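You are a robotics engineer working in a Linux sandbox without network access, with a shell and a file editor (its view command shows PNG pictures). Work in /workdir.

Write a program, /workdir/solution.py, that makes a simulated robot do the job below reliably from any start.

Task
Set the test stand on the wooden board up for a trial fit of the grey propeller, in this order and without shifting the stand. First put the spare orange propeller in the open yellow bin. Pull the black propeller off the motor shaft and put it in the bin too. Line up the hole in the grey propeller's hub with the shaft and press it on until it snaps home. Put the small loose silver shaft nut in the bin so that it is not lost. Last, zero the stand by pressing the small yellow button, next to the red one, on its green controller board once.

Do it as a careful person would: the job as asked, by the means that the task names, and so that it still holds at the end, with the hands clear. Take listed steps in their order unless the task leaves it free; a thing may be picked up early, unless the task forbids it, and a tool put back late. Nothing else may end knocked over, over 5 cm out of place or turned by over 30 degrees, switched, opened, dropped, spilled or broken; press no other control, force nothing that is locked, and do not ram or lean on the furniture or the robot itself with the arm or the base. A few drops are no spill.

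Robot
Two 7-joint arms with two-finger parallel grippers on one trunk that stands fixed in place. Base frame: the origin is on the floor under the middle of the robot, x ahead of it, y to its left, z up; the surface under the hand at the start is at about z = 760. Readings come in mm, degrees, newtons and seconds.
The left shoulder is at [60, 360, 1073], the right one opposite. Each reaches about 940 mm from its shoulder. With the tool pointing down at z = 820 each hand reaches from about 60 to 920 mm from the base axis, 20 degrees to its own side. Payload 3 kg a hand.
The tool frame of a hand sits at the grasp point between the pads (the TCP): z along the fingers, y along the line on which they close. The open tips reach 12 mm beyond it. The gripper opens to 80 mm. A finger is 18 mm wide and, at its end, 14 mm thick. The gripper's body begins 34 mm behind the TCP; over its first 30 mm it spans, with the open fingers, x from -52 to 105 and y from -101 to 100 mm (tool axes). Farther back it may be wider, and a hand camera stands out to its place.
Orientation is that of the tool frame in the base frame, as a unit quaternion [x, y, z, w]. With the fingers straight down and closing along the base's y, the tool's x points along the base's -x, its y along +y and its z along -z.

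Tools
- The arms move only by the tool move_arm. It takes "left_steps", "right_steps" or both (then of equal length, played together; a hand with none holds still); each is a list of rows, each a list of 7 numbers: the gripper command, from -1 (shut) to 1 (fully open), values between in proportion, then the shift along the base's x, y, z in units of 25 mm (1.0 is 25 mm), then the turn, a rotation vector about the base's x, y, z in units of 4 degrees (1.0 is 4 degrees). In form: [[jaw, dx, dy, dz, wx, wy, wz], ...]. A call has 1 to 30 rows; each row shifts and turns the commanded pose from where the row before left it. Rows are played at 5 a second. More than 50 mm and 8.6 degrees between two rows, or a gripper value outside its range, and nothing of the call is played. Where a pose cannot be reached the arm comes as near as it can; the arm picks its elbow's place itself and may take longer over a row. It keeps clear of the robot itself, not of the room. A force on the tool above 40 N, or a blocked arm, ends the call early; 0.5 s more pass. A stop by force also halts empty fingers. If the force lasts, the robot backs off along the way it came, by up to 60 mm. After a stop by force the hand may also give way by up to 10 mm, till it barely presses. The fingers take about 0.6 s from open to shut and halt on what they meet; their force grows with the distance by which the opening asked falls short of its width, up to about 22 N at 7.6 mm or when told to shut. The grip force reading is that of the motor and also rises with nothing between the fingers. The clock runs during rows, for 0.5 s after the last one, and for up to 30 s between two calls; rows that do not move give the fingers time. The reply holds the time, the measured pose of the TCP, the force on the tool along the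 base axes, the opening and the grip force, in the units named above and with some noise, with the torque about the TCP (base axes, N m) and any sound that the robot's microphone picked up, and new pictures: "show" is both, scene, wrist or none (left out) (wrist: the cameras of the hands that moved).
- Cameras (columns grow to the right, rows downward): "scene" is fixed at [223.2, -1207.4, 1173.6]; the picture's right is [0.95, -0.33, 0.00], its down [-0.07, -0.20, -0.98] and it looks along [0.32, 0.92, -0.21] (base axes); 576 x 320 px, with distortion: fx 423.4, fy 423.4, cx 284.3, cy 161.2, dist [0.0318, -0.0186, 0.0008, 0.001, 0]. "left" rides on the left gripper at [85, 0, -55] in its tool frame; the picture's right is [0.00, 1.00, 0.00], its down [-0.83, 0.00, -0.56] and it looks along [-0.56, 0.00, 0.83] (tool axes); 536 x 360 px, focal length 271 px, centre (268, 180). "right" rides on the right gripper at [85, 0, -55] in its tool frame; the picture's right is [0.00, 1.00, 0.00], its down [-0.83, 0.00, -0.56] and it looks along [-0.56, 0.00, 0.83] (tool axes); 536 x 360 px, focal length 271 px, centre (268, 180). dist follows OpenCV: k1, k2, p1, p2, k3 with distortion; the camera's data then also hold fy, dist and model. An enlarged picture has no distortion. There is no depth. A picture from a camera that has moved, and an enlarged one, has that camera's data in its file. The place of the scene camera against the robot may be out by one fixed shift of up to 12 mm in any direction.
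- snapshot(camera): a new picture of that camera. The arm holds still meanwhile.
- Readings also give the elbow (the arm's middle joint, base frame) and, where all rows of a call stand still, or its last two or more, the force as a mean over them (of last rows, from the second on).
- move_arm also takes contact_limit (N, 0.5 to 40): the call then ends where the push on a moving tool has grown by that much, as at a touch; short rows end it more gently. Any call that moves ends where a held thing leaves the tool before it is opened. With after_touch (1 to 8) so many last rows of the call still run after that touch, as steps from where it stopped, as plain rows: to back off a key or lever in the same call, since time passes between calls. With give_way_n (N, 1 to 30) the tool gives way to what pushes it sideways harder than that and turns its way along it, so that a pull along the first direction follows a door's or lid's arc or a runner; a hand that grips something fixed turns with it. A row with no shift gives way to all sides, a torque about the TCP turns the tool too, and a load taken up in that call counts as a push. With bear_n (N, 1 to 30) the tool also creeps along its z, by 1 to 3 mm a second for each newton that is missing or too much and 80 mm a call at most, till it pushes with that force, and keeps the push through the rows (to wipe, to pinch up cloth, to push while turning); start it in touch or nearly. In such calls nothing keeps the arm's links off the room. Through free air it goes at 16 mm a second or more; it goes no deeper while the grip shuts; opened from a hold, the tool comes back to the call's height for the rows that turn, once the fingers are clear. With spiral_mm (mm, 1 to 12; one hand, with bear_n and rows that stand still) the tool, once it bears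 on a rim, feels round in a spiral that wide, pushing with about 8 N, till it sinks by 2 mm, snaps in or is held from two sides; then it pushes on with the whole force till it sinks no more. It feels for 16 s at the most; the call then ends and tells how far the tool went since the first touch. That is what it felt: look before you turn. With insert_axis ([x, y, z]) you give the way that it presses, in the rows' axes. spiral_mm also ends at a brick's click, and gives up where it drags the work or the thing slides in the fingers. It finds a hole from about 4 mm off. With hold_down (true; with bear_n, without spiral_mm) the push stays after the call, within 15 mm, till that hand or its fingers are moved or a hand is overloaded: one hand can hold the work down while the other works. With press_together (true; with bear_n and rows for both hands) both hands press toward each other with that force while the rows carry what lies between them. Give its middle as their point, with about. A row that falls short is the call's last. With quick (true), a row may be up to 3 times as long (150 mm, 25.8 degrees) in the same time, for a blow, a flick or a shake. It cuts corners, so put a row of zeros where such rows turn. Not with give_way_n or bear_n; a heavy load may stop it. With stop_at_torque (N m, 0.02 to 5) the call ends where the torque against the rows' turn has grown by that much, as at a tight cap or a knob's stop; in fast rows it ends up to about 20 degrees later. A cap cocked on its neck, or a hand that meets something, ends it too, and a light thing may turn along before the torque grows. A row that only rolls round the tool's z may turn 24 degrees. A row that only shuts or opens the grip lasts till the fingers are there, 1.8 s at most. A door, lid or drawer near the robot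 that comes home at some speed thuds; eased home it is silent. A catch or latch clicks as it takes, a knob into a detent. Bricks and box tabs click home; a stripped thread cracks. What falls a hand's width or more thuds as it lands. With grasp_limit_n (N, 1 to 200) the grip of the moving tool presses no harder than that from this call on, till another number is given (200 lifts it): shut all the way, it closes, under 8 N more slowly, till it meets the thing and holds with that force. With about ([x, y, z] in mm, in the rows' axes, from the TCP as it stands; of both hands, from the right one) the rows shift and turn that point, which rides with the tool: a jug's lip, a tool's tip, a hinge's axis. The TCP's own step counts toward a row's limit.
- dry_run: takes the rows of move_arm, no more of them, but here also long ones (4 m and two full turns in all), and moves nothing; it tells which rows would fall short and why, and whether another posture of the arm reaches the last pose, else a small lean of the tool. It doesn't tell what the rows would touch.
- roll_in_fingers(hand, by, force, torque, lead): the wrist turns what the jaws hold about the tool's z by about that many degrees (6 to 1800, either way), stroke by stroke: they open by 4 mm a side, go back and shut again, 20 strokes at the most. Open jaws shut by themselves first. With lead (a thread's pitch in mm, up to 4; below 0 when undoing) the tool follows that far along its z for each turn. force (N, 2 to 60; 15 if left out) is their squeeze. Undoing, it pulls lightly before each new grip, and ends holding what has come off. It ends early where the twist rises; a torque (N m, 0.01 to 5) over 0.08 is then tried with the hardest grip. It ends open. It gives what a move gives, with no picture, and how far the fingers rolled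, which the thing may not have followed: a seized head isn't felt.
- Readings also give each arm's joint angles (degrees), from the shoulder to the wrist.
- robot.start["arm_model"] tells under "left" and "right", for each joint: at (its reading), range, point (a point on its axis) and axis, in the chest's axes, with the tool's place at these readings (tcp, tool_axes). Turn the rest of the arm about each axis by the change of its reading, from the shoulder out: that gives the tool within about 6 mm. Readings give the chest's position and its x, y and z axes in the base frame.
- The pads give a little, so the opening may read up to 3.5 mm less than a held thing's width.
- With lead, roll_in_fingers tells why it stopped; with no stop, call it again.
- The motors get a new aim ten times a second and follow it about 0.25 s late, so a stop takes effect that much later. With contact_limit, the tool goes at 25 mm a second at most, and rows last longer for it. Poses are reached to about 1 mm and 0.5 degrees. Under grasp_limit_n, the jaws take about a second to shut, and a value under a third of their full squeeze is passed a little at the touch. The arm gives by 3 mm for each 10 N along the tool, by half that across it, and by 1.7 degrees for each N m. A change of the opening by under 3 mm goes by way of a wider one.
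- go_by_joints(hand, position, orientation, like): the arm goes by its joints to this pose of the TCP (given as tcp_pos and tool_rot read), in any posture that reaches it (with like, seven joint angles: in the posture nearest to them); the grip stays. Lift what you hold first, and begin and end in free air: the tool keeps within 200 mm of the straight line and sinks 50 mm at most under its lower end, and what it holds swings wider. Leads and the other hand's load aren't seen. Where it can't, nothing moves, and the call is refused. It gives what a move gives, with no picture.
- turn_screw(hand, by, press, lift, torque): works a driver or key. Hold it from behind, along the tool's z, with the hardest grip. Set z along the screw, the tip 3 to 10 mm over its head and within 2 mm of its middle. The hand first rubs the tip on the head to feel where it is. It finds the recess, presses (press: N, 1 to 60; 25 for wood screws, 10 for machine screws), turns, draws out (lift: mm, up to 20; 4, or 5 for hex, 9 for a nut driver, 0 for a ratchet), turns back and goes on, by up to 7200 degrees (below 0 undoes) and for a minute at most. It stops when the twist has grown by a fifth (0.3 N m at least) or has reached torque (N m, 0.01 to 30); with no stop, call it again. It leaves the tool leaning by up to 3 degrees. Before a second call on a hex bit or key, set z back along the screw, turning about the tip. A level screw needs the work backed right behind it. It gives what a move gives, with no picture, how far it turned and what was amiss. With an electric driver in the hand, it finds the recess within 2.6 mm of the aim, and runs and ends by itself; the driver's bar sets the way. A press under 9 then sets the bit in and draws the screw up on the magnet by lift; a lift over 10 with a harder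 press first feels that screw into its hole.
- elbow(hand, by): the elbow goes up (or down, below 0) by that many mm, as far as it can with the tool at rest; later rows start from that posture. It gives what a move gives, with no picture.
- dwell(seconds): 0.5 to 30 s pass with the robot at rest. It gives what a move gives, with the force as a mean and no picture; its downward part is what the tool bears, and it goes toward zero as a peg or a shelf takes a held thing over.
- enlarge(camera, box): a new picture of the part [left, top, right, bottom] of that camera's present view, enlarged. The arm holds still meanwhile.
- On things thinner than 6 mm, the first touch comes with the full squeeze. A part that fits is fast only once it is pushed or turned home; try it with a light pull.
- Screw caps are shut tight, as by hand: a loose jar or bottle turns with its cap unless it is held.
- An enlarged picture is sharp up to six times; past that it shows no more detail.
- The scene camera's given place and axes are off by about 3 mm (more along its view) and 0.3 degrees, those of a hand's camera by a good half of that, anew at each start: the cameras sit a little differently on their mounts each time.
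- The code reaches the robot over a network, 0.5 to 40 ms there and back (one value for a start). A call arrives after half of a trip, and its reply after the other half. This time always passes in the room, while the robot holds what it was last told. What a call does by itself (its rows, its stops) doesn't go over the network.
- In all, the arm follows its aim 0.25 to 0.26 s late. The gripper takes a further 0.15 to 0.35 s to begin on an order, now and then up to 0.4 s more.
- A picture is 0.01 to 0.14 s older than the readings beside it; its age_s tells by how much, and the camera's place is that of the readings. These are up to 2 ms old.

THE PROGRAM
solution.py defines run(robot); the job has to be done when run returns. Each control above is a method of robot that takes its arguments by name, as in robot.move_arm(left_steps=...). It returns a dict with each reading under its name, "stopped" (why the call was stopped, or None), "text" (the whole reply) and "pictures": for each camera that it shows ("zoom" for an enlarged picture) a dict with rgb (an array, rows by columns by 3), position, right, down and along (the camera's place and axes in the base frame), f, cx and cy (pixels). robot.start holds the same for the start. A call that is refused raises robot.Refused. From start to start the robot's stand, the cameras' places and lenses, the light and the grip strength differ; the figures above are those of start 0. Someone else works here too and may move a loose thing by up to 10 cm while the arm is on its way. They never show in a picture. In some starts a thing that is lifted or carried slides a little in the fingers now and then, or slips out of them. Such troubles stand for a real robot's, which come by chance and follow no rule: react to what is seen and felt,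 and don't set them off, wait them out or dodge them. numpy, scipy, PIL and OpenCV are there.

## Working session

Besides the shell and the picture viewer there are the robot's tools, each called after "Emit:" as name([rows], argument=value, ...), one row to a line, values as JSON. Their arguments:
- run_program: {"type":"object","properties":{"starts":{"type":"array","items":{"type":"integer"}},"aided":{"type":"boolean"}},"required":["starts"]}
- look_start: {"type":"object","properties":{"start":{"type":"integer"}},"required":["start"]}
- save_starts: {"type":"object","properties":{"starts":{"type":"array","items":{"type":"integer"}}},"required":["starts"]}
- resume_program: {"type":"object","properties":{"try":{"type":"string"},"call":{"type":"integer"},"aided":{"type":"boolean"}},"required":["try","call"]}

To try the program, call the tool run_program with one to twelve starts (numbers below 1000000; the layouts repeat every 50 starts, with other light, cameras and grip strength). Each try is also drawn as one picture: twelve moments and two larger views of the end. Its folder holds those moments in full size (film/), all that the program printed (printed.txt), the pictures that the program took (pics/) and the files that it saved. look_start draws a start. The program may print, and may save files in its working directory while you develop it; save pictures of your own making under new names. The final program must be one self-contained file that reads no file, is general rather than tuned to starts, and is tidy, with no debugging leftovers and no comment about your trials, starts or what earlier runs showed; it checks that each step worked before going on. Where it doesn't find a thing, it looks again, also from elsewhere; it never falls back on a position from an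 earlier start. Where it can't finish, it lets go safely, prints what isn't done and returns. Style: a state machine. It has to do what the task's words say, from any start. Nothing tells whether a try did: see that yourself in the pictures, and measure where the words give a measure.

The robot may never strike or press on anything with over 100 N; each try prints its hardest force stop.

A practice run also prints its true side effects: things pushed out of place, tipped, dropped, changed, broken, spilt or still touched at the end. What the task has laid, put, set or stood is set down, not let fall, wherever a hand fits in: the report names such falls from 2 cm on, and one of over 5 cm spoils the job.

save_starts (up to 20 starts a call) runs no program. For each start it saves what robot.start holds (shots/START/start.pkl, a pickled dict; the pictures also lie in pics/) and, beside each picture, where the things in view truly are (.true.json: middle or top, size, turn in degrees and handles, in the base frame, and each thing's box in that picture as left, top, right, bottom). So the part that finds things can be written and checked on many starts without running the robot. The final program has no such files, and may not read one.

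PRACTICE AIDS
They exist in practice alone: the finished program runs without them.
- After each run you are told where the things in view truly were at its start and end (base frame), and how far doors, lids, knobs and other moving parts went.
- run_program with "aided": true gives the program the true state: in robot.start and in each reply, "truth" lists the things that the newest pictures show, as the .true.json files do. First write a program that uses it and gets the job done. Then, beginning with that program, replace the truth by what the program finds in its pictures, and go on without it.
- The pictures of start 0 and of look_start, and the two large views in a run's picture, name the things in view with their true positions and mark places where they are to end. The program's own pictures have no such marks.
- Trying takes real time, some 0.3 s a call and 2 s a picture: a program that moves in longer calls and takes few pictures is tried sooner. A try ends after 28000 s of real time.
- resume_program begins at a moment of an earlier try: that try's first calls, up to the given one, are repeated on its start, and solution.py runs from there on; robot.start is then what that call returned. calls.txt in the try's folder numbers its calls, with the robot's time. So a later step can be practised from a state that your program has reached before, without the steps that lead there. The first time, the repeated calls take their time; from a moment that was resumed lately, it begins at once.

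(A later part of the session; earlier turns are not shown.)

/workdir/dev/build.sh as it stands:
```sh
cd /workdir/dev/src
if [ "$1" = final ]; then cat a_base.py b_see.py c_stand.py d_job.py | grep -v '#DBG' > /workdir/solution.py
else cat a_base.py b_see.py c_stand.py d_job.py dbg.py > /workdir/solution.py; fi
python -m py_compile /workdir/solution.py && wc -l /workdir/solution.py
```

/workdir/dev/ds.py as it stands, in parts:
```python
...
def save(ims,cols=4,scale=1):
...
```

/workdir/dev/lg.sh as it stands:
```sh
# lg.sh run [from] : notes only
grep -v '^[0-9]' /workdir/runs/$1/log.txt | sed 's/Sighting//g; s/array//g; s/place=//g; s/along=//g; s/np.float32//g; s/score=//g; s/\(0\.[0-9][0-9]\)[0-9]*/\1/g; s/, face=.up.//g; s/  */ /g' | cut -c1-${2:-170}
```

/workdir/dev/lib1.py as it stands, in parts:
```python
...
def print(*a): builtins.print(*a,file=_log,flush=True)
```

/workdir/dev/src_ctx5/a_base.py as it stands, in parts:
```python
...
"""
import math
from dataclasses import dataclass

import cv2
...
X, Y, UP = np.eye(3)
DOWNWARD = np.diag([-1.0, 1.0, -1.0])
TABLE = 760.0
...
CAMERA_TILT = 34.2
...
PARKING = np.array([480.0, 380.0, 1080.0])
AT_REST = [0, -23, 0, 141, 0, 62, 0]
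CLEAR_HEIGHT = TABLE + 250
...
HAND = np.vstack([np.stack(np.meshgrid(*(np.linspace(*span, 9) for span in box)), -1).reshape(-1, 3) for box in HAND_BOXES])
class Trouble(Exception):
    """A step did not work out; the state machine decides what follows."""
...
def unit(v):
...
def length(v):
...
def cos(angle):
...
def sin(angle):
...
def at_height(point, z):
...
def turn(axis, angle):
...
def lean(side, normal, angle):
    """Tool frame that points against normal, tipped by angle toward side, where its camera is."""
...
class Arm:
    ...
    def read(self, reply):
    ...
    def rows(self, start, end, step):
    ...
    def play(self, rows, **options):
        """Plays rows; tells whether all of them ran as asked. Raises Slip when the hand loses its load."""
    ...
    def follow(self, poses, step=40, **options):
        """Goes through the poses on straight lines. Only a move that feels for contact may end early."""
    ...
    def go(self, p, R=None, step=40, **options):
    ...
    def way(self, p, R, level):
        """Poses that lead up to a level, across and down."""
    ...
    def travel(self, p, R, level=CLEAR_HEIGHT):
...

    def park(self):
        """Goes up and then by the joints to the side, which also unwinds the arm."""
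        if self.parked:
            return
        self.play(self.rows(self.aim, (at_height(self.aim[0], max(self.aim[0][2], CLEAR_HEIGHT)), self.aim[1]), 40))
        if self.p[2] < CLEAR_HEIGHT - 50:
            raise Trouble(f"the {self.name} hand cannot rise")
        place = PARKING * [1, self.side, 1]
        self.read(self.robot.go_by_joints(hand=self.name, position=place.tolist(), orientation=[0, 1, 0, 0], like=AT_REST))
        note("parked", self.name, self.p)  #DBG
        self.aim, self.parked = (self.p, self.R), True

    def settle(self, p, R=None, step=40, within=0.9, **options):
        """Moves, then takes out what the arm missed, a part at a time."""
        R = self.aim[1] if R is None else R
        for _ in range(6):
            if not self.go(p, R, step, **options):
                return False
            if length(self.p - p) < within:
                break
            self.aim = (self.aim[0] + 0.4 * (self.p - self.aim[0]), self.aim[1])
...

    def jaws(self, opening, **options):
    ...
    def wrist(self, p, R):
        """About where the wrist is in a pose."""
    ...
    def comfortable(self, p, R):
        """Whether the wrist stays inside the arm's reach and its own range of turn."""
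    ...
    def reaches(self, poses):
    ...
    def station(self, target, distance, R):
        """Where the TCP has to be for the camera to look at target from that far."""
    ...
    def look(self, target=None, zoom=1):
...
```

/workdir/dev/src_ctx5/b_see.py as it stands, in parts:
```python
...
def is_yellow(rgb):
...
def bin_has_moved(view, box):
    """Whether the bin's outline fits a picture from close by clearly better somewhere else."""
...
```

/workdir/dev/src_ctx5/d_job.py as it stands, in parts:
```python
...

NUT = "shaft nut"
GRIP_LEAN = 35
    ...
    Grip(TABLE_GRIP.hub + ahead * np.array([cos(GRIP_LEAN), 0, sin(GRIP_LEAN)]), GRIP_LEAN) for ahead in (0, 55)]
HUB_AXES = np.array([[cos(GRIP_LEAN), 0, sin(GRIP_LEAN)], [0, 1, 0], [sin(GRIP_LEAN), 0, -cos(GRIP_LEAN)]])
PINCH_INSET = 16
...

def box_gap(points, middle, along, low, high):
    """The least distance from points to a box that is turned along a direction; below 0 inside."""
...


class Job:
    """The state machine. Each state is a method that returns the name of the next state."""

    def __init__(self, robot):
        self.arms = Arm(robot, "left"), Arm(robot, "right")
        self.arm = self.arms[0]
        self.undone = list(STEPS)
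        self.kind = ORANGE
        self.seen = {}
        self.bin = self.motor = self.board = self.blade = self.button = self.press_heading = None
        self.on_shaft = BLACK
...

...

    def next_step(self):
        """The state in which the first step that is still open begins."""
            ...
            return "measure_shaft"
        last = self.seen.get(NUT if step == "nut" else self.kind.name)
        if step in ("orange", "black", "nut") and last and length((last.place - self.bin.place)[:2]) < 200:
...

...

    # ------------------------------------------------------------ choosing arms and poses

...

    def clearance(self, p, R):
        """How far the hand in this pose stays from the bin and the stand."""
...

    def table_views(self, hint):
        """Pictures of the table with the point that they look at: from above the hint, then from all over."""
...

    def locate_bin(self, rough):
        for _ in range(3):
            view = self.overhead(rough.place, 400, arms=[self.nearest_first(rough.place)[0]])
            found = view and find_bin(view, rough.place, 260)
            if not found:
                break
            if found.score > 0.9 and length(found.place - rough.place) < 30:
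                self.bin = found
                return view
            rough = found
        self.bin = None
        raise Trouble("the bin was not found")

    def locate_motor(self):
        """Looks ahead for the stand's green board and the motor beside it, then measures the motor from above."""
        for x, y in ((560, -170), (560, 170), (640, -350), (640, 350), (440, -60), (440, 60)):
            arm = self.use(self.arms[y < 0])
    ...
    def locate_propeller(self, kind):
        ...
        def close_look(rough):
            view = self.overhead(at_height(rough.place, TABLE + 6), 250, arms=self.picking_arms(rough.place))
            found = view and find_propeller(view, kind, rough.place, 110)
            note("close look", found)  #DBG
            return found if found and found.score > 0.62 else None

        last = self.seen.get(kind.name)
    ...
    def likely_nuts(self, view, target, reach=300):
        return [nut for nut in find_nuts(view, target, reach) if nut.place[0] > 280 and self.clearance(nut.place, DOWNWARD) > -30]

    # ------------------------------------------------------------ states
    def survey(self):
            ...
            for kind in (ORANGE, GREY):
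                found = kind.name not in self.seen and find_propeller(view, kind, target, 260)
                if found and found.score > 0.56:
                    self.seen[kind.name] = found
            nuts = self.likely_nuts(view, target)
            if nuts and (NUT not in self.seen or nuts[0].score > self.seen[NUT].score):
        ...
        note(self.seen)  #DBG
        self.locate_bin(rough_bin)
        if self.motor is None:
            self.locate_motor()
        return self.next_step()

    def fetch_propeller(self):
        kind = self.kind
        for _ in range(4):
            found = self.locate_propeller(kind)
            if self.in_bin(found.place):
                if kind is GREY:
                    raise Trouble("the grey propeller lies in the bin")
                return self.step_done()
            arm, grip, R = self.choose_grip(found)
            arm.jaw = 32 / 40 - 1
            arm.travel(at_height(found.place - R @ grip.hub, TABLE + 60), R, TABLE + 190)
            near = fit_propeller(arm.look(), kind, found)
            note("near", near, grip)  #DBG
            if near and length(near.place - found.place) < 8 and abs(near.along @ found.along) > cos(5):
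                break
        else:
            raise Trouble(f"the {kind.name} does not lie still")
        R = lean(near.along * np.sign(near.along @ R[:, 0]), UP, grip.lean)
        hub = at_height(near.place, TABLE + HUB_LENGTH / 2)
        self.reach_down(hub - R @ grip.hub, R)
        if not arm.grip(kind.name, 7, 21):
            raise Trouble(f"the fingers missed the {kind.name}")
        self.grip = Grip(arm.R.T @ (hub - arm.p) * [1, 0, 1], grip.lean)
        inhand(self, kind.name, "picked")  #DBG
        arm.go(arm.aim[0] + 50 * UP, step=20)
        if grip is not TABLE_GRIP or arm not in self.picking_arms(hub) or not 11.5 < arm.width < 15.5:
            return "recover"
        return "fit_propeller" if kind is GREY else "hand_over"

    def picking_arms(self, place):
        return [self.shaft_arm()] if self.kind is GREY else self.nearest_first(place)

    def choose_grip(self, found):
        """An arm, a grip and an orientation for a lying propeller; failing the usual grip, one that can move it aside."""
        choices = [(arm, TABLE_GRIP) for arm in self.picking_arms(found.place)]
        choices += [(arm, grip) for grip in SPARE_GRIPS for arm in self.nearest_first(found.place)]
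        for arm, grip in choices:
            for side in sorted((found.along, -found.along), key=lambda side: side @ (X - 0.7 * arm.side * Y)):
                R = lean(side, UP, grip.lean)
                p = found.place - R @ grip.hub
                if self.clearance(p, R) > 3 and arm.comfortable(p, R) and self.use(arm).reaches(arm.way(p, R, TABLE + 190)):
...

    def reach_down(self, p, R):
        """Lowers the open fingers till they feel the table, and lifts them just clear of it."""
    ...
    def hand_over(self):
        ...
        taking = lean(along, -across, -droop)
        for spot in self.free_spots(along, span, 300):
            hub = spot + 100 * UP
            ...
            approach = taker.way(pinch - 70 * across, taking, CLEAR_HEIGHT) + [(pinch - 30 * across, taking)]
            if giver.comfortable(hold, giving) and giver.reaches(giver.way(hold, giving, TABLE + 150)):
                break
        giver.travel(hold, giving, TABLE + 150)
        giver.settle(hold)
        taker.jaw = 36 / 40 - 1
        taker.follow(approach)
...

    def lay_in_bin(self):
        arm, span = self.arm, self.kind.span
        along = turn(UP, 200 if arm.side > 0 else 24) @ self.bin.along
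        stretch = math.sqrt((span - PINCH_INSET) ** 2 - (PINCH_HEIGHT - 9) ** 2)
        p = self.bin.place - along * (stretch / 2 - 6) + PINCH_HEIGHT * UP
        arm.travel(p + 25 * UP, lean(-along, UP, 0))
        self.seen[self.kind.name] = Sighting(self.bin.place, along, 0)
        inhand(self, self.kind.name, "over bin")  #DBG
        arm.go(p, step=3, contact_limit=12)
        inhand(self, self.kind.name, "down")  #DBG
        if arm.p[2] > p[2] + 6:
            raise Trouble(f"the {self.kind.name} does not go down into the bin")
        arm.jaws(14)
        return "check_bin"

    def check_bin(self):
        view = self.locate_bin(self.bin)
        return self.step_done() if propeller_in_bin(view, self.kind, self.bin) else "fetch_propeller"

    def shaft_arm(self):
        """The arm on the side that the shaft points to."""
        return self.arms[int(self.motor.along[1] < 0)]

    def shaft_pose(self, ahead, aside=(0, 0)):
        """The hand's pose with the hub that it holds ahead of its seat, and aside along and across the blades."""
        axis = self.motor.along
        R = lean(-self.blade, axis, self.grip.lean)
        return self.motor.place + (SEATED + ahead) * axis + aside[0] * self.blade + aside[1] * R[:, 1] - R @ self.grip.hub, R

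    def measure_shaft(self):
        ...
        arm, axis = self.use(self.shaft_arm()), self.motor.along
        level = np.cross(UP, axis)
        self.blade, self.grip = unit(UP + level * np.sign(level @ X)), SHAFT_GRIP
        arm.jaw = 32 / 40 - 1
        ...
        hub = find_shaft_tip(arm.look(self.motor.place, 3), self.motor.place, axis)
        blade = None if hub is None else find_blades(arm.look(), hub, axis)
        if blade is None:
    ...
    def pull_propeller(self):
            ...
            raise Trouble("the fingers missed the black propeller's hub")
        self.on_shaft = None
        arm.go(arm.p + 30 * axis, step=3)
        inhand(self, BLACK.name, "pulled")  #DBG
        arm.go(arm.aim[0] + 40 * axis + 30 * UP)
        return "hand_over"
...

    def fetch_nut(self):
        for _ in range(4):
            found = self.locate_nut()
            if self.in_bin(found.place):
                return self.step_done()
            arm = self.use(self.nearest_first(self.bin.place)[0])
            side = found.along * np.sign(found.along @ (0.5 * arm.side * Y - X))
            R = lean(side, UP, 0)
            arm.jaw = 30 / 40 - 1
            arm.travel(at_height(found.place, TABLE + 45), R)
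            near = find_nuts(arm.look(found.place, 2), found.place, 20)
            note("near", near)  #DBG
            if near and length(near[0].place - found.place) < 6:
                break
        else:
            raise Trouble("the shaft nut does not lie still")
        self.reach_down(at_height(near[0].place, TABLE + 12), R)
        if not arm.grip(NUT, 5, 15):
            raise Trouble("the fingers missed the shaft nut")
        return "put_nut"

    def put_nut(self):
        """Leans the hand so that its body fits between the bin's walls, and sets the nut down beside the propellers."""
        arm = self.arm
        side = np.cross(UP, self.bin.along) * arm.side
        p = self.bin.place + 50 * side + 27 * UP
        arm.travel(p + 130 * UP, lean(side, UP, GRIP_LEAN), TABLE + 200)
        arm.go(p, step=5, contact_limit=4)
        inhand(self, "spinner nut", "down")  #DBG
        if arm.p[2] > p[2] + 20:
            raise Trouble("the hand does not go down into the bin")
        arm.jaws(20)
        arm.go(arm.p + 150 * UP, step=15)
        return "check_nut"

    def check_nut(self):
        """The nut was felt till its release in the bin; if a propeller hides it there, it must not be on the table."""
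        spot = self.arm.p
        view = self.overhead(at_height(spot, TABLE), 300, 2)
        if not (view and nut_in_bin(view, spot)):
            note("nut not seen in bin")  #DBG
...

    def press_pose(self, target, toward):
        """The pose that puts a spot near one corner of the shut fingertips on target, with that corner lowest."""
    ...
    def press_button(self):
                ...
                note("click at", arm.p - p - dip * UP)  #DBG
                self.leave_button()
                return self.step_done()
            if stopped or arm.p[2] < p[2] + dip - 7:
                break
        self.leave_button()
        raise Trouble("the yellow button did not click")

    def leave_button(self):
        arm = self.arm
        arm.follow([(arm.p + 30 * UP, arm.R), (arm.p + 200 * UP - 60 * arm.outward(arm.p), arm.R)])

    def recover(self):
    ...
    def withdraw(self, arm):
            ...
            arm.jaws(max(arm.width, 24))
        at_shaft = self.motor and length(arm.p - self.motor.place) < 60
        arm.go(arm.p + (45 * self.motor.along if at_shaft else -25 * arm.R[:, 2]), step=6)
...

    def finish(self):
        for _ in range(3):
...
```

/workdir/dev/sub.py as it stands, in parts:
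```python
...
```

```bash
cd /workdir; cat > /tmp/ed1.py <<'EOF'
exec(open('/workdir/dev/sub.py').read())
F='d_job.py'
sub('a_base.py','import math\nfrom dataclasses','import math\nfrom collections import Counter\nfrom dataclasses')
between('a_base.py','    def park(self):','    def settle(','''    def park(self):
        """Goes up and then by the joints to the side, which also unwinds the arm."""
        if self.parked:
            return
        place = PARKING * [1, self.side, 1]
        self.play(self.rows(self.aim, (at_height(self.aim[0], max(self.aim[0][2], place[2])), self.aim[1]), 40))
        if self.p[2] < CLEAR_HEIGHT - 50:
            raise Trouble(f"the {self.name} hand cannot rise")
        try:
            self.read(self.robot.go_by_joints(hand=self.name, position=place.tolist(), orientation=[0, 1, 0, 0], like=AT_REST))
            self.aim = (self.p, self.R)
        except self.robot.Refused:
            note("joint move refused")  #DBG
            self.travel(place, DOWNWARD)
        note("parked", self.name, self.p)  #DBG
        if length(self.p - place) > 30:
            raise Trouble(f"the {self.name} arm did not get out of the way")
        self.parked = True

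''')
between(F,'NUT = "shaft nut"','HUB_AXES =','''def table_grip(angle):
    """The grip on a thing that lies on the table, for a tool that leans by angle."""
    return Grip(np.array([-8.4 * sin(angle), 0, 8 + 4 * abs(sin(angle))]), angle)


NUT = "shaft nut"
GRIP_LEAN = 35
SHAFT_GRIP = Grip(np.array([-3.4, 0.0, 5.2]), GRIP_LEAN)  # off the table the fingers can go deeper
ANY_LEAN, ANY_TURN = (0, 20, GRIP_LEAN, -20), (0, 30, -30, 60, -60, 90)
''')
between(F,'def box_gap(','class Job:','''def box_gap(points, box, low, high):
    """The least distance from points to a box that is given in a sighting's own axes; 0 inside."""
    local = (points - box.place) @ np.column_stack([box.along, np.cross(UP, box.along), UP])
    return float(magnitude(local - np.clip(local, low, high)).min())


''')
between(F,'        self.bin = self.motor = self.board','    def next_step(self):','''        self.visits = Counter()
        self.bin = self.first_bin = self.motor = self.board = self.blade = self.button = self.press_heading = None
        self.on_shaft = BLACK
        self.grip = SHAFT_GRIP

    def run(self):
        state = "survey"
        while state != "finish" and self.visits[state] < 8:
            self.visits[state] += 1
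            note(">>>>", state)  #DBG
            try:
                state = getattr(self, state)()
            except (Trouble, self.arm.robot.Refused) as trouble:
                print(f"{state}: {trouble}")
                note("TROUBLE", trouble)  #DBG
                if isinstance(trouble, Slip):
                    self.seen[trouble.thing] = Sighting(trouble.place, X, 0)
                state = "recover"
        self.finish()

''')
between(F,'        last = self.seen.get(NUT if step','    # ------------------------------------------------------------ choosing','''        if step == "grey" and self.on_shaft is GREY:
            return "check_fit"
        last = self.seen.get(NUT if step == "nut" else self.kind.name)
        if step in ("orange", "black", "nut") and last and self.bin_gap(at_height(last.place, TABLE)) < 80:
            return "check_nut" if step == "nut" else "check_bin"
        return {"nut": "fetch_nut", "zero": "find_button"}.get(step, "fetch_propeller")

    def step_done(self):
        self.undone.pop(0)
        self.visits.clear()
        return self.next_step()

''')
between(F,'    def clearance(self, p, R):','    def table_views(self, hint):','''    def bin_gap(self, points):
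        size = np.array([BIN_LENGTH / 2, BIN_WIDTH / 2, BIN_HEIGHT])
        return box_gap(points, self.bin, -size, size) if self.bin else math.inf

    def gap(self, points):
        """How far points stay from the bin and the stand."""
        boxes = [((-75, -22, -120), (15, 22, 20)), ((-220, -170, -120), (-15, 170, -75))]
        boxes += [((-5, -108, -108), (10, 108, 108))] if self.on_shaft else []
        return min([self.bin_gap(points)] + [box_gap(points, self.motor, *box) for box in boxes if self.motor])

    def fits(self, arm, p, R, margin):
        """Whether a pose is easy for the arm and keeps its hand and forearm off the bin and the stand."""
        return (arm.comfortable(p, R) and self.gap(arm.wrist(p, R)) > 60 + 65 * length(R[:2, 2])
                and self.gap(p + HAND @ R.T) > margin)

    def choose(self, choices, margin, level):
        """The first choice of arm and pose that fits and can be reached by way of a level."""
        for arm, p, R, *rest in choices:
            if self.fits(arm, p, R, margin) and self.use(arm).reaches(arm.way(p, R, level)):
                return arm, p, R, *rest
        return None

    def table_grips(self, place, along, arms, leans=(GRIP_LEAN,), turns=(0,)):
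        """Arms, poses and grips that put the fingertips round a thing on the table, the most natural first."""
        for arm, change, angle in itertools.product(arms, turns, leans):
            line, grip = turn(UP, change) @ along, table_grip(angle)
            for side in sorted((line, -line), key=lambda side: side @ (X - 0.7 * arm.side * Y)):
                R = lean(side, UP, angle)
                yield arm, place - R @ grip.hub, R, grip

    def free_spots(self, along, span, nearest):
        """Places on the table beside the bin for a propeller that lies along a direction, the most open first."""
        shares = np.linspace(-0.5, 0.5, 9)
        things = [thing.place + thing.along * share * (GREY.span if name == GREY.name else NUT_LENGTH)
                  for name, thing in self.seen.items() if name in (GREY.name, NUT) and name not in (a.load for a in self.arms)
                  for share in shares]
        spots = [self.first_bin - 15 * X - np.sign(self.first_bin[1]) * aside * Y for aside in range(200, 461, 20)]
        return sorted((spot for spot in spots if self.bin_gap(spot) > nearest), key=lambda spot: -min([75] + [
            length(at_height(spot + along * share * span - thing, 0)) for thing in things for share in shares]))

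    # ------------------------------------------------------------ looking

    def overhead(self, target, height, zoom=1, arms=None):
        """A picture from straight above the target, or from as near to that as an arm gets."""
        def stations():
            for slant, arm in itertools.product((0, 15, 30), arms or self.nearest_first(target)):
                outward = arm.outward(target)
                for side in (-X, turn(UP, 90 * arm.side) @ outward, turn(UP, 25 * arm.side) @ outward):
                    R = turn(np.cross(outward, UP), slant) @ lean(side, UP, CAMERA_TILT)
                    yield arm, arm.station(target, height, R), R

        choice = self.choose(stations(), 15, CLEAR_HEIGHT)
        if choice is None:
            return None
        arm, p, R = choice
        arm.travel(p, R)
        return arm.look(target, zoom)

''')
sub('a_base.py','import math\n','import itertools\nimport math\n')
between(F,'    def locate_bin(self, rough):','    def locate_motor(self):','''    def locate_bin(self, rough):
        arm, height = (self.arm, 460) if self.arm.load else (self.nearest_first(rough.place)[0], 400)
        for _ in range(3):
            view = self.overhead(rough.place, height, arms=[arm])
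            found = view and find_bin(view, rough.place, 260)
            note("bin", found)  #DBG
            if not found:
                break
            if found.score > 0.9 and length(found.place - rough.place) < 30:
                self.bin = found
                return view
            rough = found
        self.bin = None
        raise Trouble("the bin was not found")

''')
sub(F,'''view = self.overhead(at_height(rough.place, TABLE + 6), 250, arms=self.picking_arms(rough.place))
            found = view and find_propeller(view, kind, rough.place, 110)
            note("close look", found)  #DBG
            return found if found and found.score > 0.62 else None
''','''view = self.overhead(at_height(rough.place, TABLE + 6), 250, arms=self.picking_arms(rough.place))
            found = view and find_propeller(view, kind, rough.place, 130)
            note("close look", found)  #DBG
            return found
''')
sub(F,'''        return [nut for nut in find_nuts(view, target, reach) if nut.place[0] > 280 and self.clearance(nut.place, DOWNWARD) > -30]
''','''        return [nut for nut in find_nuts(view, target, reach) if nut.place[0] > 280 and self.gap(nut.place) > 0]
''')
sub(F,'''                found = kind.name not in self.seen and find_propeller(view, kind, target, 260)
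                if found and found.score > 0.56:
                    self.seen[kind.name] = found
''','''                found = find_propeller(view, kind, target, 260)
                if found and (kind.name not in self.seen or found.score > self.seen[kind.name].score):
                    self.seen[kind.name] = found
''')
sub(F,'''        self.locate_bin(rough_bin)
''','''        self.locate_bin(rough_bin)
        if self.first_bin is None:
            self.first_bin = self.bin.place
''')
between(F,'    def fetch_propeller(self):','    def reach_down(self, p, R):','''    def fetch_propeller(self):
        kind = self.kind
        found = self.locate_propeller(kind)
        if self.bin_gap(found.place) == 0:
            if kind is GREY:
                raise Trouble("the grey propeller lies in the bin")
            return self.step_done()
        choice = self.choose(self.table_grips(found.place, found.along, self.picking_arms(found.place)), 3, TABLE + 190)
        if choice is None:
            return "drag_propeller"
        arm, p, R, grip = choice
        arm.jaw = 32 / 40 - 1
        arm.travel(at_height(p, TABLE + 60), R, TABLE + 190)
        near = find_propeller(arm.look(), kind, found.place, 10)
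        note("near", near)  #DBG
        if near and abs(near.along @ found.along) > cos(5):
            found = near
        elif self.visits["fetch_propeller"] < 3:
            return "fetch_propeller"
        R = lean(found.along * np.sign(found.along @ R[:, 0]), UP, grip.lean)
        hub = at_height(found.place, TABLE + HUB_LENGTH / 2)
        self.reach_down(hub - R @ grip.hub, R)
        if not arm.grip(kind.name, 11.5, 15.5):
            if arm.width < 5:
                raise Trouble(f"the fingers missed the {kind.name}")
            arm.jaws(32)
            arm.go(arm.p + 50 * UP, step=20)
            return "drag_propeller"
        self.grip = Grip(arm.R.T @ (hub - arm.p) * [1, 0, 1], grip.lean)
        inhand(self, kind.name, "picked")  #DBG
        arm.go(arm.aim[0] + 50 * UP, step=20)
        if kind is GREY:
            return "fit_propeller" if arm is self.shaft_arm() else "recover"
        return "hand_over"

    def picking_arms(self, place):
        return (self.shaft_arm(), self.other(self.shaft_arm())) if self.kind is GREY else self.nearest_first(place)

    def drag_propeller(self):
        """Draws a propeller that is hemmed in or stands on edge into the open, with the shut fingertips on top of it."""
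        found = self.seen[self.kind.name]
        arms = self.picking_arms(found.place)
        touches = [(arm, p + HUB_LENGTH * UP, R) for ahead in (0, 70, -70) for arm, p, R, _ in
                   self.table_grips(found.place + ahead * found.along, found.along, arms, ANY_LEAN, ANY_TURN)]
        touches = [touch for touch in touches if self.fits(*touch, 3)]
        for distance, angle in itertools.product((50, 100, 150, 200), (90, -90, 60, -60, 120, -120, 30, -30, 150, -150, 0, 180)):
            shift = distance * turn(UP, angle) @ found.along
            goal = found.place + shift
            on_table = abs(goal[0] - self.first_bin[0]) < max(80, abs(found.place[0] - self.first_bin[0]))
            if on_table and any(self.fits(*grip[:3], 20) for grip in self.table_grips(goal, found.along, arms)):
                free = ((arm, p, R) for arm, p, R in touches if all(self.fits(arm, p + shift * s / 4, R, 3) for s in range(1, 5)))
                choice = self.choose(free, 3, TABLE + 190)
                if choice:
                    break
        else:
            raise Trouble(f"no hand gets at the {self.kind.name}")
        arm, p, R = choice
        note("drag", found.place, shift, p, R[:, 2])  #DBG
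        arm.jaw = -1
        arm.travel(p + 25 * UP, R, TABLE + 190)
        arm.go(p - 15 * UP, step=3, contact_limit=3)
        arm.play(arm.rows(arm.aim, (arm.p + shift, R), 8), bear_n=4)
        arm.go(arm.p + 50 * UP, step=20)
        self.seen[self.kind.name] = Sighting(goal, found.along, 0)
        return "fetch_propeller"

''')
sub(F,'''        for spot in self.free_spots(along, span, 300):''','''        for spot in self.free_spots(along, span, 220):''')
sub(F,'''giver.reaches(giver.way(hold, giving, TABLE + 150)):
                break
''','''giver.reaches(giver.way(hold, giving, TABLE + 150)):
                break
        else:
            raise Trouble("there is no place for the hands to meet")
''')
between(F,'    def lay_in_bin(self):','    def check_bin(self):','''    def lay_in_bin(self):
        arm, span = self.arm, self.kind.span
        along = turn(UP, 200 if arm.side > 0 else 24) @ self.bin.along
        stretch = math.sqrt((span - PINCH_INSET) ** 2 - (PINCH_HEIGHT - 9) ** 2)
        p = self.bin.place - along * (stretch / 2 - 6) + PINCH_HEIGHT * UP
        arm.travel(p + 155 * UP, lean(-along, UP, 0))
        if not self.sink_into_bin([p + 55 * UP, p], 8) or arm.p[2] > p[2] + 6:
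            return "refind_bin"
        inhand(self, self.kind.name, "down")  #DBG
        self.seen[self.kind.name] = Sighting(arm.p, along, 0)
        arm.jaws(14)
        return "check_bin"

    def sink_into_bin(self, stages, force):
        """Goes down till the last stage or a touch; before each stage it looks whether the bin still stands there."""
        for p in stages:
            if self.visits["refind_bin"] < 2 and bin_has_moved(self.arm.look(), self.bin):
                return False
            if not self.arm.go(p, step=5, contact_limit=force):
                break
        return True

    def refind_bin(self):
        arm = self.arm
        arm.go(at_height(arm.p, CLEAR_HEIGHT), step=10)
        self.locate_bin(self.bin)
        return "put_nut" if arm.load == NUT else "lay_in_bin"

''')
between(F,'''        level = np.cross(UP, axis)
        self.blade, self.grip''','        blade = None if hub is None','''        if self.blade is None:
            level = np.cross(UP, axis)
            self.blade = unit(UP + level * np.sign(level @ X))
        self.grip, arm.jaw = SHAFT_GRIP, 32 / 40 - 1
        arm.travel(*self.shaft_pose(85, (34, 0)))
        view = arm.look(self.motor.place, 3)
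        if BLACK.name in self.seen and not blades_on_shaft(view, self.motor.place, axis, self.blade):
            self.on_shaft = None
            return self.next_step()
        hub = find_shaft_tip(view, self.motor.place, axis)
''')
sub(F,'''        self.on_shaft = None
        arm.go(arm.p + 30 * axis, step=3)
''','''        arm.go(arm.p + 30 * axis, step=3)
        self.on_shaft = None
''')
sub(F,'''        arm = self.arm
        arm.go(*self.shaft_pose(70, (34, 0)))
''','''        arm = self.use(self.shaft_arm())
        arm.travel(*self.shaft_pose(70, (34, 0)), CLEAR_HEIGHT if arm.parked else TABLE)
''')
between(F,'    def fetch_nut(self):','    def press_pose(','''    def fetch_nut(self):
        found = self.locate_nut()
        arms = self.nearest_first(self.bin.place)
        choice = self.choose(self.table_grips(found.place, found.along, arms, ANY_LEAN, ANY_TURN), 3, CLEAR_HEIGHT)
        if choice is None:
            raise Trouble("no hand gets at the shaft nut")
        arm, p, R, self.grip = choice
        arm.jaw = 30 / 40 - 1
        arm.travel(at_height(p, TABLE + 45), R)
        near = find_nuts(arm.look(found.place, 2), found.place, 20)
        note("near", near, self.grip)  #DBG
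        if not any(length(nut.place - found.place) < 8 for nut in near) and self.visits["fetch_nut"] < 3:
            return "fetch_nut"
        self.reach_down(p - 2 * UP, R)
        if not arm.grip(NUT, 5, 15):
            raise Trouble("the fingers missed the shaft nut")
        inhand(self, "spinner nut", "picked")  #DBG
        arm.go(arm.aim[0] + 50 * UP, step=20)
        return "put_nut" if arm is arms[0] else "recover"

    def put_nut(self):
        """Leans the hand so that its body fits between the bin's walls, and sets the nut down beside the propellers."""
        arm = self.arm
        side = np.cross(UP, self.bin.along) * arm.side
        p = self.bin.place + 50 * side + 27 * UP
        arm.travel(p + 130 * UP, lean(side, UP, GRIP_LEAN), TABLE + 200)
        if not self.sink_into_bin([p], 4) or arm.p[2] > p[2] + 20:
            return "refind_bin"
        inhand(self, "spinner nut", "down")  #DBG
        self.seen[NUT] = Sighting(arm.p, X, 0)
        arm.jaws(20)
        arm.go(arm.p + 150 * UP, step=15)
        return "check_nut"

    def check_nut(self):
        """The nut has to show in the bin and to have left the hand there; with only one of these signs, the table must be bare."""
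        place = self.seen[NUT].place
        self.locate_bin(self.bin)
        signs = nut_in_bin(self.arm.look(self.bin.place, 2.5), self.bin), self.bin_gap(place) == 0
        note("nut in bin", signs)  #DBG
        if all(signs):
            return self.step_done()
        view = any(signs) and self.overhead(at_height(place, TABLE), 300)
        if view and not any(nut.score > 0.8 for nut in self.likely_nuts(view, place, 180)):
            return self.step_done()
        return "fetch_nut"

''')
sub(F,'''                self.leave_button()
                return self.step_done()
            if stopped or arm.p[2] < p[2] + dip - 7:
                break
        self.leave_button()
        raise Trouble("the yellow button did not click")

    def leave_button(self):
        arm = self.arm
        arm.follow([(arm.p + 30 * UP, arm.R), (arm.p + 200 * UP - 60 * arm.outward(arm.p), arm.R)])
''','''                self.step_done()
            if not self.undone or stopped or arm.p[2] < p[2] + dip - 7:
                break
        arm.follow([(arm.p + 30 * UP, arm.R), (arm.p + 200 * UP - 60 * arm.outward(arm.p), arm.R)])
        if self.undone:
            raise Trouble("the yellow button did not click")
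        return "finish"
''')
between(F,'        at_shaft = self.motor and','    def finish(self):','''        if self.motor and length(arm.p - self.motor.place) < 60:
            arm.go(arm.p + 45 * self.motor.along, step=6)
        elif self.bin_gap(arm.p) > 0:
            arm.go(arm.p - 25 * arm.R[:, 2], step=6)
        if not arm.load:
            arm.park()

    def lay_down(self, arm):
        """Puts what a hand holds on a free spot of the table."""
        name, turned = arm.load, [lean(side, UP, self.grip.lean) for side in (-X, X)]
        choices = ((arm, spot - R @ self.grip.hub, R, spot) for spot in self.free_spots(X, GREY.span, 150) for R in turned)
        choice = self.choose(((arm, p + 30 * UP, R, spot) for arm, p, R, spot in choices), 10, TABLE + 220)
        if choice is None:
            raise Trouble(f"there is no place for the {name}")
        _, above, R, spot = choice
        arm.travel(above, R, TABLE + 220)
        arm.go(above - 35 * UP, step=3, contact_limit=3)
        self.seen[name] = Sighting(spot, X, 0)
        arm.jaws(32)
        arm.go(arm.p + 60 * UP, step=15)

''')
sub(F,'''        choices = ((arm, spot - R @ self.grip.hub, R, spot) for spot in self.free_spots(X, GREY.span, 150) for R in turned)
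        choice = self.choose(((arm, p + 30 * UP, R, spot) for arm, p, R, spot in choices), 10, TABLE + 220)
''','''        choice = self.choose(((arm, spot - R @ self.grip.hub + 30 * UP, R, spot)
                              for spot in self.free_spots(X, GREY.span, 150) for R in turned), 10, TABLE + 220)
''')
EOF
python /tmp/ed1.py && bash dev/build.sh && python -m pyflakes solution.py 2>&1 | head; grep -n "in_bin(\|clearance\|TABLE_GRIP" dev/src/d_job.py
```

```text
1495 /workdir/solution.py
python3.13: No module named pyflakes
386:    def lay_in_bin(self):
416:        return self.step_done() if propeller_in_bin(view, self.kind, self.bin) else "fetch_propeller"
547:        signs = nut_in_bin(self.arm.look(self.bin.place, 2.5), self.bin), self.bin_gap(place) == 0
```

```bash
cd /workdir; cat > /tmp/ed1.py <<'EOF'
exec(open('/workdir/dev/sub.py').read())
F='d_job.py'
sub(F,'''    def bin_gap(self, points):
        size = np.array([BIN_LENGTH / 2, BIN_WIDTH / 2, BIN_HEIGHT])
        return box_gap(points, self.bin, -size, size) if self.bin else math.inf
''','''    def bin_gap(self, points, inset=0):
        size = np.array([BIN_LENGTH / 2 - inset, BIN_WIDTH / 2 - inset, BIN_HEIGHT])
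        return box_gap(points, self.bin, -size, size) if self.bin else math.inf

    def in_bin(self, point):
        return self.bin_gap(point, 15) == 0
''')
sub(F,'if self.bin_gap(found.place) == 0:','if self.in_bin(found.place):')
sub(F,'self.bin_gap(place) == 0\n','self.in_bin(place)\n')
sub(F,'elif self.bin_gap(arm.p) > 0:','elif not self.in_bin(arm.p):')
EOF
python /tmp/ed1.py && bash dev/build.sh
```

```text
1498 /workdir/solution.py
```

Emit:
run_program(starts=[9,10,3,8], aided=true)

```text
start 9: the program ran to its end; ended at 339 s after 199 calls; force stops 0; side effects: orange propeller was let fall 4 cm into its place; picture: runs/034_start9/film.png
truly, at the start (base frame, mm): orange propeller middle [450.0, -220.0, 765.0], turned -90.0 degrees; parts bin middle [450.0, 230.0, 822.0], turned -90.0 degrees; motor bell middle [727.0, -63.0, 874.0], turned to 0.0 degrees (shut 0.0, open 360.0); black propeller middle [711.0, -47.0, 874.0], turned -134.0 degrees; spinner nut middle [543.0, -120.0, 765.0], turned -90.0 degrees; pliers middle [685.0, 267.0, 768.0], turned -8.0 degrees; marker pen middle [360.0, -400.0, 769.0], turned -90.0 degrees; motor wire middle [830.0, -22.0, 796.0]; grey propeller middle [480.0, 0.0, 765.0], turned 0.0 degrees; motor wire middle [830.0, -18.0, 792.0]; motor wire middle [833.0, -26.0, 796.0]; sleeved power module middle [824.0, 12.0, 773.0], turned 161.0 degrees; plug adapter middle [681.0, 396.0, 764.0], turned -75.0 degrees; module plug middle [783.0, -31.0, 773.0], turned 106.0 degrees; 4 mm hex key middle [630.0, -415.0, 762.0], turned -70.0 degrees; big battery middle [730.0, -180.0, 781.0], turned 148.0 degrees
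truly, at the end (base frame, mm): orange propeller middle [462.0, 219.0, 769.0], turned 39.0 degrees; parts bin middle [450.0, 230.0, 822.0], turned -90.0 degrees; motor bell middle [727.0, -63.0, 874.0], turned to 9.4 degrees (shut 0.0, open 360.0); black propeller middle [435.0, 245.0, 769.0], turned -107.0 degrees; spinner nut middle [449.0, 292.0, 769.0], turned 180.0 degrees; zero button middle [810.0, -183.0, 785.0], slid to -0.0 (shut 0.0, open 1.0); marker pen middle [360.0, -400.0, 769.0], turned -90.0 degrees; 4 mm hex key middle [630.0, -415.0, 762.0], turned -70.0 degrees; plug adapter middle [681.0, 396.0, 764.0], turned -75.0 degrees; pliers middle [685.0, 267.0, 768.0], turned -8.0 degrees; small battery middle [685.0, -530.0, 778.0], turned 178.0 degrees; logger's USB plug middle [757.0, -399.0, 764.0], turned 96.0 degrees; big battery middle [730.0, -180.0, 781.0], turned 148.0 degrees
truly, parts that move: motor bell turns from 0 (shut) to 360 (open) degrees: 0 at the start, -0.1 to 9.4 on the way, 9.4 at the end; zero button slides from 0 (shut) to 1 (open) mm: -0 at the start, -0 to -0 on the way, -0 at the end; record button slides from 0 (shut) to 1 (open) mm: -0 at the start, -0 to -0 on the way, -0 at the end
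All steps are done.

start 10: the program ran to its end; ended at 362 s after 222 calls; force stops 0; side effects: none; picture: runs/034_start10/film.png
truly, at the start (base frame, mm): orange propeller middle [500.0, -270.0, 765.0], turned -90.0 degrees; parts bin middle [500.0, 180.0, 822.0], turned -90.0 degrees; motor bell middle [777.0, -113.0, 874.0], turned to 0.0 degrees (shut 0.0, open 360.0); black propeller middle [761.0, -97.0, 874.0], turned -134.0 degrees; spinner nut middle [593.0, -170.0, 765.0], turned -90.0 degrees; marker pen middle [410.0, -450.0, 769.0], turned -90.0 degrees; 4 mm hex key middle [680.0, -465.0, 762.0], turned -70.0 degrees
truly, at the end (base frame, mm): orange propeller middle [524.0, 169.0, 769.0], turned 36.0 degrees; parts bin middle [500.0, 180.0, 822.0], turned -90.0 degrees; motor bell middle [778.0, -113.0, 874.0], turned to 1.4 degrees (shut 0.0, open 360.0); black propeller middle [491.0, 190.0, 769.0], turned 162.0 degrees; spinner nut middle [498.0, 240.0, 769.0], turned -179.0 degrees; zero button middle [861.0, -233.0, 785.0], slid to -0.0 (shut 0.0, open 1.0); marker pen middle [410.0, -450.0, 769.0], turned -90.0 degrees; 4 mm hex key middle [680.0, -465.0, 762.0], turned -70.0 degrees; plug adapter middle [731.0, 347.0, 764.0], turned -75.0 degrees; pliers middle [735.0, 217.0, 768.0], turned -8.0 degrees; small battery middle [735.0, -580.0, 778.0], turned 178.0 degrees; grey propeller middle [761.0, -97.0, 874.0], turned 46.0 degrees; big battery middle [780.0, -230.0, 781.0], turned 148.0 degrees
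truly, parts that move: motor bell turns from 0 (shut) to 360 (open) degrees: 0 at the start, -0.1 to 1.4 on the way, 1.4 at the end; zero button slides from 0 (shut) to 1 (open) mm: -0 at the start, -0 to -0 on the way, -0 at the end; record button slides from 0 (shut) to 1 (open) mm: -0 at the start, -0 to -0 on the way, -0 at the end
check_nut: the bin was not found
All steps are done.

start 3: the program ran to its end; ended at 365 s after 211 calls; force stops 0; side effects: none; picture: runs/034_start3/film.png
truly, at the start (base frame, mm): orange propeller middle [500.0, -220.0, 765.0], turned -90.0 degrees; parts bin middle [500.0, 230.0, 822.0], turned -90.0 degrees; motor bell middle [777.0, -63.0, 874.0], turned to 0.0 degrees (shut 0.0, open 360.0); black propeller middle [761.0, -47.0, 874.0], turned -134.0 degrees; spinner nut middle [593.0, -120.0, 765.0], turned -90.0 degrees; marker pen middle [410.0, -400.0, 769.0], turned -90.0 degrees; 4 mm hex key middle [680.0, -415.0, 762.0], turned -70.0 degrees
truly, at the end (base frame, mm): orange propeller middle [522.0, 202.0, 769.0], turned 24.0 degrees; parts bin middle [496.0, 228.0, 822.0], turned -90.0 degrees; motor bell middle [778.0, -63.0, 874.0], turned to 7.5 degrees (shut 0.0, open 360.0); black propeller middle [504.0, 229.0, 772.0], turned 43.0 degrees; spinner nut middle [495.0, 291.0, 769.0], turned -146.0 degrees; zero button middle [860.0, -183.0, 785.0], slid to -0.0 (shut 0.0, open 1.0); marker pen middle [410.0, -400.0, 769.0], turned -90.0 degrees; 4 mm hex key middle [680.0, -415.0, 762.0], turned -70.0 degrees; plug adapter middle [731.0, 397.0, 764.0], turned -75.0 degrees; pliers middle [735.0, 267.0, 768.0], turned -8.0 degrees; small battery middle [735.0, -530.0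, 778.0], turned 178.0 degrees
truly, parts that move: motor bell turns from 0 (shut) to 360 (open) degrees: 0 at the start, -1.3 to 7.5 on the way, 7.5 at the end; zero button slides from 0 (shut) to 1 (open) mm: -0 at the start, -0 to -0 on the way, -0 at the end; record button slides from 0 (shut) to 1 (open) mm: -0 at the start, -0 to -0 on the way, -0 at the end
hand_over: the black propeller slipped out of the fingers
All steps are done.

start 8: the program ran to its end; ended at 414 s after 221 calls; force stops 0; side effects: none; picture: runs/034_start8/film.png
truly, at the start (base frame, mm): orange propeller middle [550.0, -270.0, 765.0], turned -90.0 degrees; parts bin middle [550.0, 180.0, 822.0], turned -90.0 degrees; motor bell middle [827.0, -113.0, 874.0], turned to 0.0 degrees (shut 0.0, open 360.0); black propeller middle [811.0, -97.0, 874.0], turned -134.0 degrees; spinner nut middle [643.0, -170.0, 765.0], turned -90.0 degrees; marker pen middle [460.0, -450.0, 769.0], turned -90.0 degrees
truly, at the end (base frame, mm): orange propeller middle [569.0, 172.0, 769.0], turned 30.0 degrees; parts bin middle [549.0, 179.0, 822.0], turned -90.0 degrees; motor bell middle [828.0, -113.0, 874.0], turned to 1.6 degrees (shut 0.0, open 360.0); black propeller middle [539.0, 191.0, 769.0], turned 163.0 degrees; spinner nut middle [547.0, 239.0, 769.0], turned -178.0 degrees; zero button middle [911.0, -233.0, 785.0], slid to -0.0 (shut 0.0, open 1.0); marker pen middle [460.0, -450.0, 769.0], turned -90.0 degrees; 4 mm hex key middle [730.0, -465.0, 762.0], turned -70.0 degrees; plug adapter middle [781.0, 346.0, 764.0], turned -75.0 degrees
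truly, parts that move: motor bell turns from 0 (shut) to 360 (open) degrees: 0 at the start, -3.7 to 7.2 on the way, 1.6 at the end; zero button slides from 0 (shut) to 1 (open) mm: -0 at the start, -0 to -0 on the way, -0 at the end; record button slides from 0 (shut) to 1 (open) mm: -0 at the start, -0 to -0 on the way, -0 at the end
fit_propeller: the grey propeller did not snap home
All steps are done.
```

```bash
cd /workdir; bash dev/lg.sh 034_start10 150 | tail -42; echo; bash dev/lg.sh 034_start8 190 | sed -n '/>>>> fit_prop/,/fetch_nut/p'
```

```text
held hub [-0.2 -0.1 0. ] 0.75 0.58
 TRUE grey propeller before fit (([-6.1, 0.2, 11.2]), [738.0, -76.0, 874.0], 46.0, 90, [793.0, 955.0]) believed [-5.9 -0.1 10.4]
inserted -0.29
>>>> check_fit
>>>> fetch_nut
parked left [ 478.9 380.4 1080.4]
close look [(([ 593.8, -169.9, 766. ]), ([ 1., -0., 0.]), np.float64(0.99))]
parked right [ 480. -380.3 1079.1]
near [(([ 594.6, -169.7, 766. ]), ([ 1., -0., 0.]), np.float64(0.90))] Grip(hub=([-0., 0., 8.]), lean=0)
 TRUE spinner nut picked (([1.2, 0.3, 7.4]), [593.0, -170.0, 766.0], -91.0, 91, [760.0, 772.0]) believed [-0. 0. 8.]
>>>> put_nut
bin misfit 0.09 0.13
>>>> refind_bin
bin (([498.5, 181. , 760. ]), ([1., 0., 0.]), 0.95)
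>>>> put_nut
bin misfit 0.09 0.13
>>>> refind_bin
bin (([498.5, 179.9, 760. ]), ([ 1., -0., -0.]), 0.96)
>>>> put_nut
 TRUE spinner nut down (([1.9, 0.8, 6.9]), [499.0, 234.0, 786.0], -173.0, 56, [777.0, 795.0]) believed [-0. 0. 8.]
>>>> check_nut
bin (([485. , 180.4, 760. ]), ([ 1., -0., 0.]), 0.71)
bin (([481. , 180.9, 760. ]), ([ 1., -0., -0.]), 0.59)
bin (([477.5, 180.9, 760. ]), ([ 1., -0., 0.]), 0.53)
TROUBLE the bin was not found
>>>> recover
parked left [ 478.7 380.4 1080.1]
>>>> survey
parked right [ 479.8 -380.1 1079.9]
{'orange propeller': (([521.9, 170. , 766. ]), ([0.9, 0.5, 0. ]), np.float64(0.65)), 'grey propeller': (([528.8, -49.5, 766. ]), ([1., 0., 0.]), np.fl
bin (([479.5, 180.5, 760. ]), ([ 1., -0., -0.]), 0.61)
bin (([499. , 180.5, 760. ]), ([ 1., -0., -0.]), 0.96)
>>>> check_nut
bin (([478.5, 180.9, 760. ]), ([ 1., -0., -0.]), 0.58)
bin (([498.8, 180.9, 760. ]), ([ 1., -0., -0.]), 0.96)
nut in bin (True, False)
>>>> find_button
parked left [ 478.4 380.3 1079.9]
button [ 860.1 -232. 783.4] [ 860.1 -232.2 782.6] 0.20
>>>> press_button
click at [-0.9 -0.8 0.1]
parked right [ 480.1 -380. 1079.3]

>>>> fit_propeller
flange [-0.4 -0.4 -0.3]
face [-0.7 0.1 -0.4] 0.56 0.65
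held hub [-0.5 0.1 -0. ] 0.0 0.56
 TRUE grey propeller before fit (([-6.4, 0.7, 11.4]), [788.0, -77.0, 874.0], 47.0, 90, [794.0, 955.0]) believed [-5.3 0.1 10.6]
inserted 15.109336559680047
face [-0.3 0. -0.4] 0.57 0.68
held hub [-0.2 0. 0. ] 0.0 0.57
 TRUE grey propeller before fit (([-6.1, 0.6, 10.8]), [788.0, -78.0, 874.0], 47.0, 90, [794.0, 954.0]) believed [-5.5 0.1 10.5]
inserted 14.594132887969934
TROUBLE the grey propeller did not snap home
>>>> recover
>>>> fetch_propeller
close look (([530.8, -59.8, 766. ]), ([1., 0., 0.]), np.float64(0.79))
near (([531.2, -59.7, 766. ]), ([1., 0., 0.]), np.float64(0.77))
 TRUE grey propeller picked (([-6.8, -0.4, 9.1]), [533.0, -60.0, 765.0], 0.0, 0, [760.0, 769.0]) believed [-5.6 -0. 10.5]
>>>> fit_propeller
flange [ 0.1 0.1 -0.1]
face [-0.7 -0.1 -0.4] 0.56 0.69
held hub [-0.5 -0.1 0. ] 0.0 0.56
 TRUE grey propeller before fit (([-6.6, 0.4, 10.7]), [789.0, -77.0, 874.0], 47.0, 90, [793.0, 955.0]) believed [-6. -0.1 10.2]
inserted -0.51
>>>> check_fit
>>>> fetch_nut
```

```bash
cd /workdir; sed -n '/>>>> fit_prop/,/fetch_nut/p' runs/034_start8/log.txt | grep '^[0-9]' | cut -c1-230 | awk 'NR<=16 || NR>=30'; ls runs/034_start10/ runs/034_start10/pics | tail -50; grep -n "spiral" runs/034_start8/calls.txt | cut -c1-600
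```

```text
214 left 20 [780.6  -7.7 887.9] F [1.  0.  0.5] w 13.2 J [-15  67  56  85  44  12 -62]   
216 left 8 [779.3 -68.1 875.3] F [-0.9  0.1  0. ] w 13.2 J [ -6  72  54  76  43  10 -60]   
217 left 4 [789.  -76.1 876.4] F [0.4 0.3 0.9] w 13.2 J [ -3  72  52  72  42  12 -57]   
218 left 2 [788.7 -76.1 875. ] F [-0.1  0.3 -0.6] w 13.2 J [ -3  72  52  72  42  12 -57]   
219 left 2 [788.2 -77.  874.9] F [ 0.3  0.6 -0.1] w 13.2 J [ -3  72  52  72  42  12 -57]   
220 left 2 [788.1 -77.  876. ] F [ 0.  -0.6 -0.8] w 13.2 J [ -3  72  52  72  42  12 -57]   
237 left 5 [792.2 -76.3 875.8] F [-2.6  2.2 -0.6] w 13.2 J [ -2  72  52  71  40  12 -56]   {'bear_n': 4, 'spiral_mm': 2.5, 'insert_axis': [0.737277336810124, -0.6755902076156604, -0.0]}
238 left 3 [779.5 -69.5 875. ] F [-0.2  0.7  0.8] w 13.2 J [ -6  72  55  76  42  11 -58]   
240 left 4 [788.6 -77.5 875.8] F [-0.1 -0.3 -0.2] w 13.2 J [ -3  73  53  72  41  12 -56]   
258 left 5 [789.6 -79.9 875.2] F [-3.2  2.1  0.5] w 13.2 J [ -3  73  53  71  40  12 -55]   {'bear_n': 4, 'spiral_mm': 4, 'insert_axis': [0.737277336810124, -0.6755902076156604, -0.0]}
260 left 9 [757.5 -49.4 875.3] F [0.4 0.9 0.2] w 13.2 J [-13  72  60  85  43   6 -63]   
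265 left 23 [533.2 -59.2 801.6] F [ 0.   0.2 -0.2] w 13.2 J [24 54 16 77  7 79 34]   
268 left 13 [533.3 -59.5 775.9] F [-0.1 -0.1  0.3] w 13.2 J [24 57 16 76  7 77 33]  stopped in row 11 (left hand): the force on the tool changed by as much as was asked; the  {'contact_limit': 3}
269 left 4 [533.3 -59.5 775.9] F [0.1 0.2 0.5] w 32.2 J [24 57 16 76  7 77 33]   
271 left 5 [532.6 -60.1 835.4] F [ 0.4 -0.2 -1. ] w 32.2 J [23 51 17 78  8 81 34]   
273 left 10 [569.5 -59.9 920.5] F [ 0.3 -0.3  0.2] w 32.2 J [23 50 17 65  7 94 36]   
312 left 6 [776.  -64.5 875.4] F [ 1.   0.1 -1.4] w 32.2 J [ -8  72  56  78  39   9 -58]   
313 left 5 [766.  -24.9 898.9] F [-0.2  0.6  0.7] w 32.2 J [-16  68  59  88  41   9 -60]   
149_zoom.json
149_zoom.png
150_left.json
150_left.png
161_zoom.json
161_zoom.png
166_zoom.json
166_zoom.png
172_zoom.json
172_zoom.png
178_left.json
178_left.png
181_left.json
181_left.png
186_left.json
186_left.png
188_left.json
188_left.png
192_left.json
192_left.png
196_left.json
196_left.png
202_left.json
202_left.png
205_left.json
205_left.png
208_left.json
208_left.png
215_right.json
215_right.png
221_left.json
221_left.png
224_left.json
224_left.png
227_left.json
227_left.png
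231_left.json
231_left.png
234_left.json
234_left.png
235_zoom.json
235_zoom.png
238_left.json
238_left.png
242_zoom.json
242_zoom.png
244_zoom.json
244_zoom.png
246_zoom.json
246_zoom.png
```

```bash
cd /workdir; cat dev/ds.py | head -40; python - <<'EOF'
exec(open('/workdir/dev/ds.py').read())
ims=[cv2.imread('runs/034_start10/pics/%s_left.png'%n)[:,:,::-1].copy() for n in ('178','181','192','196','224','227')]
out=[]
for im in ims:
    m=is_yellow(im); e=im.copy(); c,_=cv2.findContours(m.astype(np.uint8),cv2.RETR_EXTERNAL,cv2.CHAIN_APPROX_NONE); cv2.drawContours(e,c,-1,(255,0,255),1); out.append(e)
save(out,3,1)
EOF
```

```text
import glob,pickle,json,sys
src=''.join(open('/workdir/dev/src/'+f).read() for f in ('a_base.py','b_see.py','c_stand.py') if glob.glob('/workdir/dev/src/'+f))
exec(src)
np.set_printoptions(precision=2,suppress=True,linewidth=200)
RUNS=sorted(glob.glob('/workdir/runs/02[34]_start*'))
def lv(d,n):
    v=View.__new__(View); v.__dict__.update(pickle.load(open(f'{d}/{n}.pkl','rb'))); return v
def off(d): return pickle.load(open(d+'/off.pkl','rb'))
def old(f):
    return View(pickle.load(open(f,'rb')),0)
def pic(f):
    p=json.load(open(f[:-4]+'.json')); p['rgb']=cv2.imread(f)[:,:,::-1]; return View(p,0)
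def save(ims,cols=4,scale=1):
    ims=[cv2.resize(np.clip(m,0,255).astype(np.uint8),None,fx=scale,fy=scale,interpolation=cv2.INTER_AREA if scale<1 else cv2.INTER_CUBIC) for m in ims]
    ims=[m if m.ndim==3 else np.dstack([m]*3) for m in ims]
    h=max(m.shape[0] for m in ims); w=max(m.shape[1] for m in ims)
    W=np.zeros((h*((len(ims)+cols-1)//cols),w*min(cols,len(ims)),3),np.uint8)
    for i,m in enumerate(ims): W[i//cols*h:i//cols*h+m.shape[0],i%cols*w:i%cols*w+m.shape[1]]=m
    cv2.imwrite('/workdir/dev/m.png',W[:,:,::-1])
C0=np.array([811.3,-97.3,874.]); A0=heading(136); B0=heading(46)*cos(44)+UP*sin(44)
def note(*a): print('  ',*a)
```

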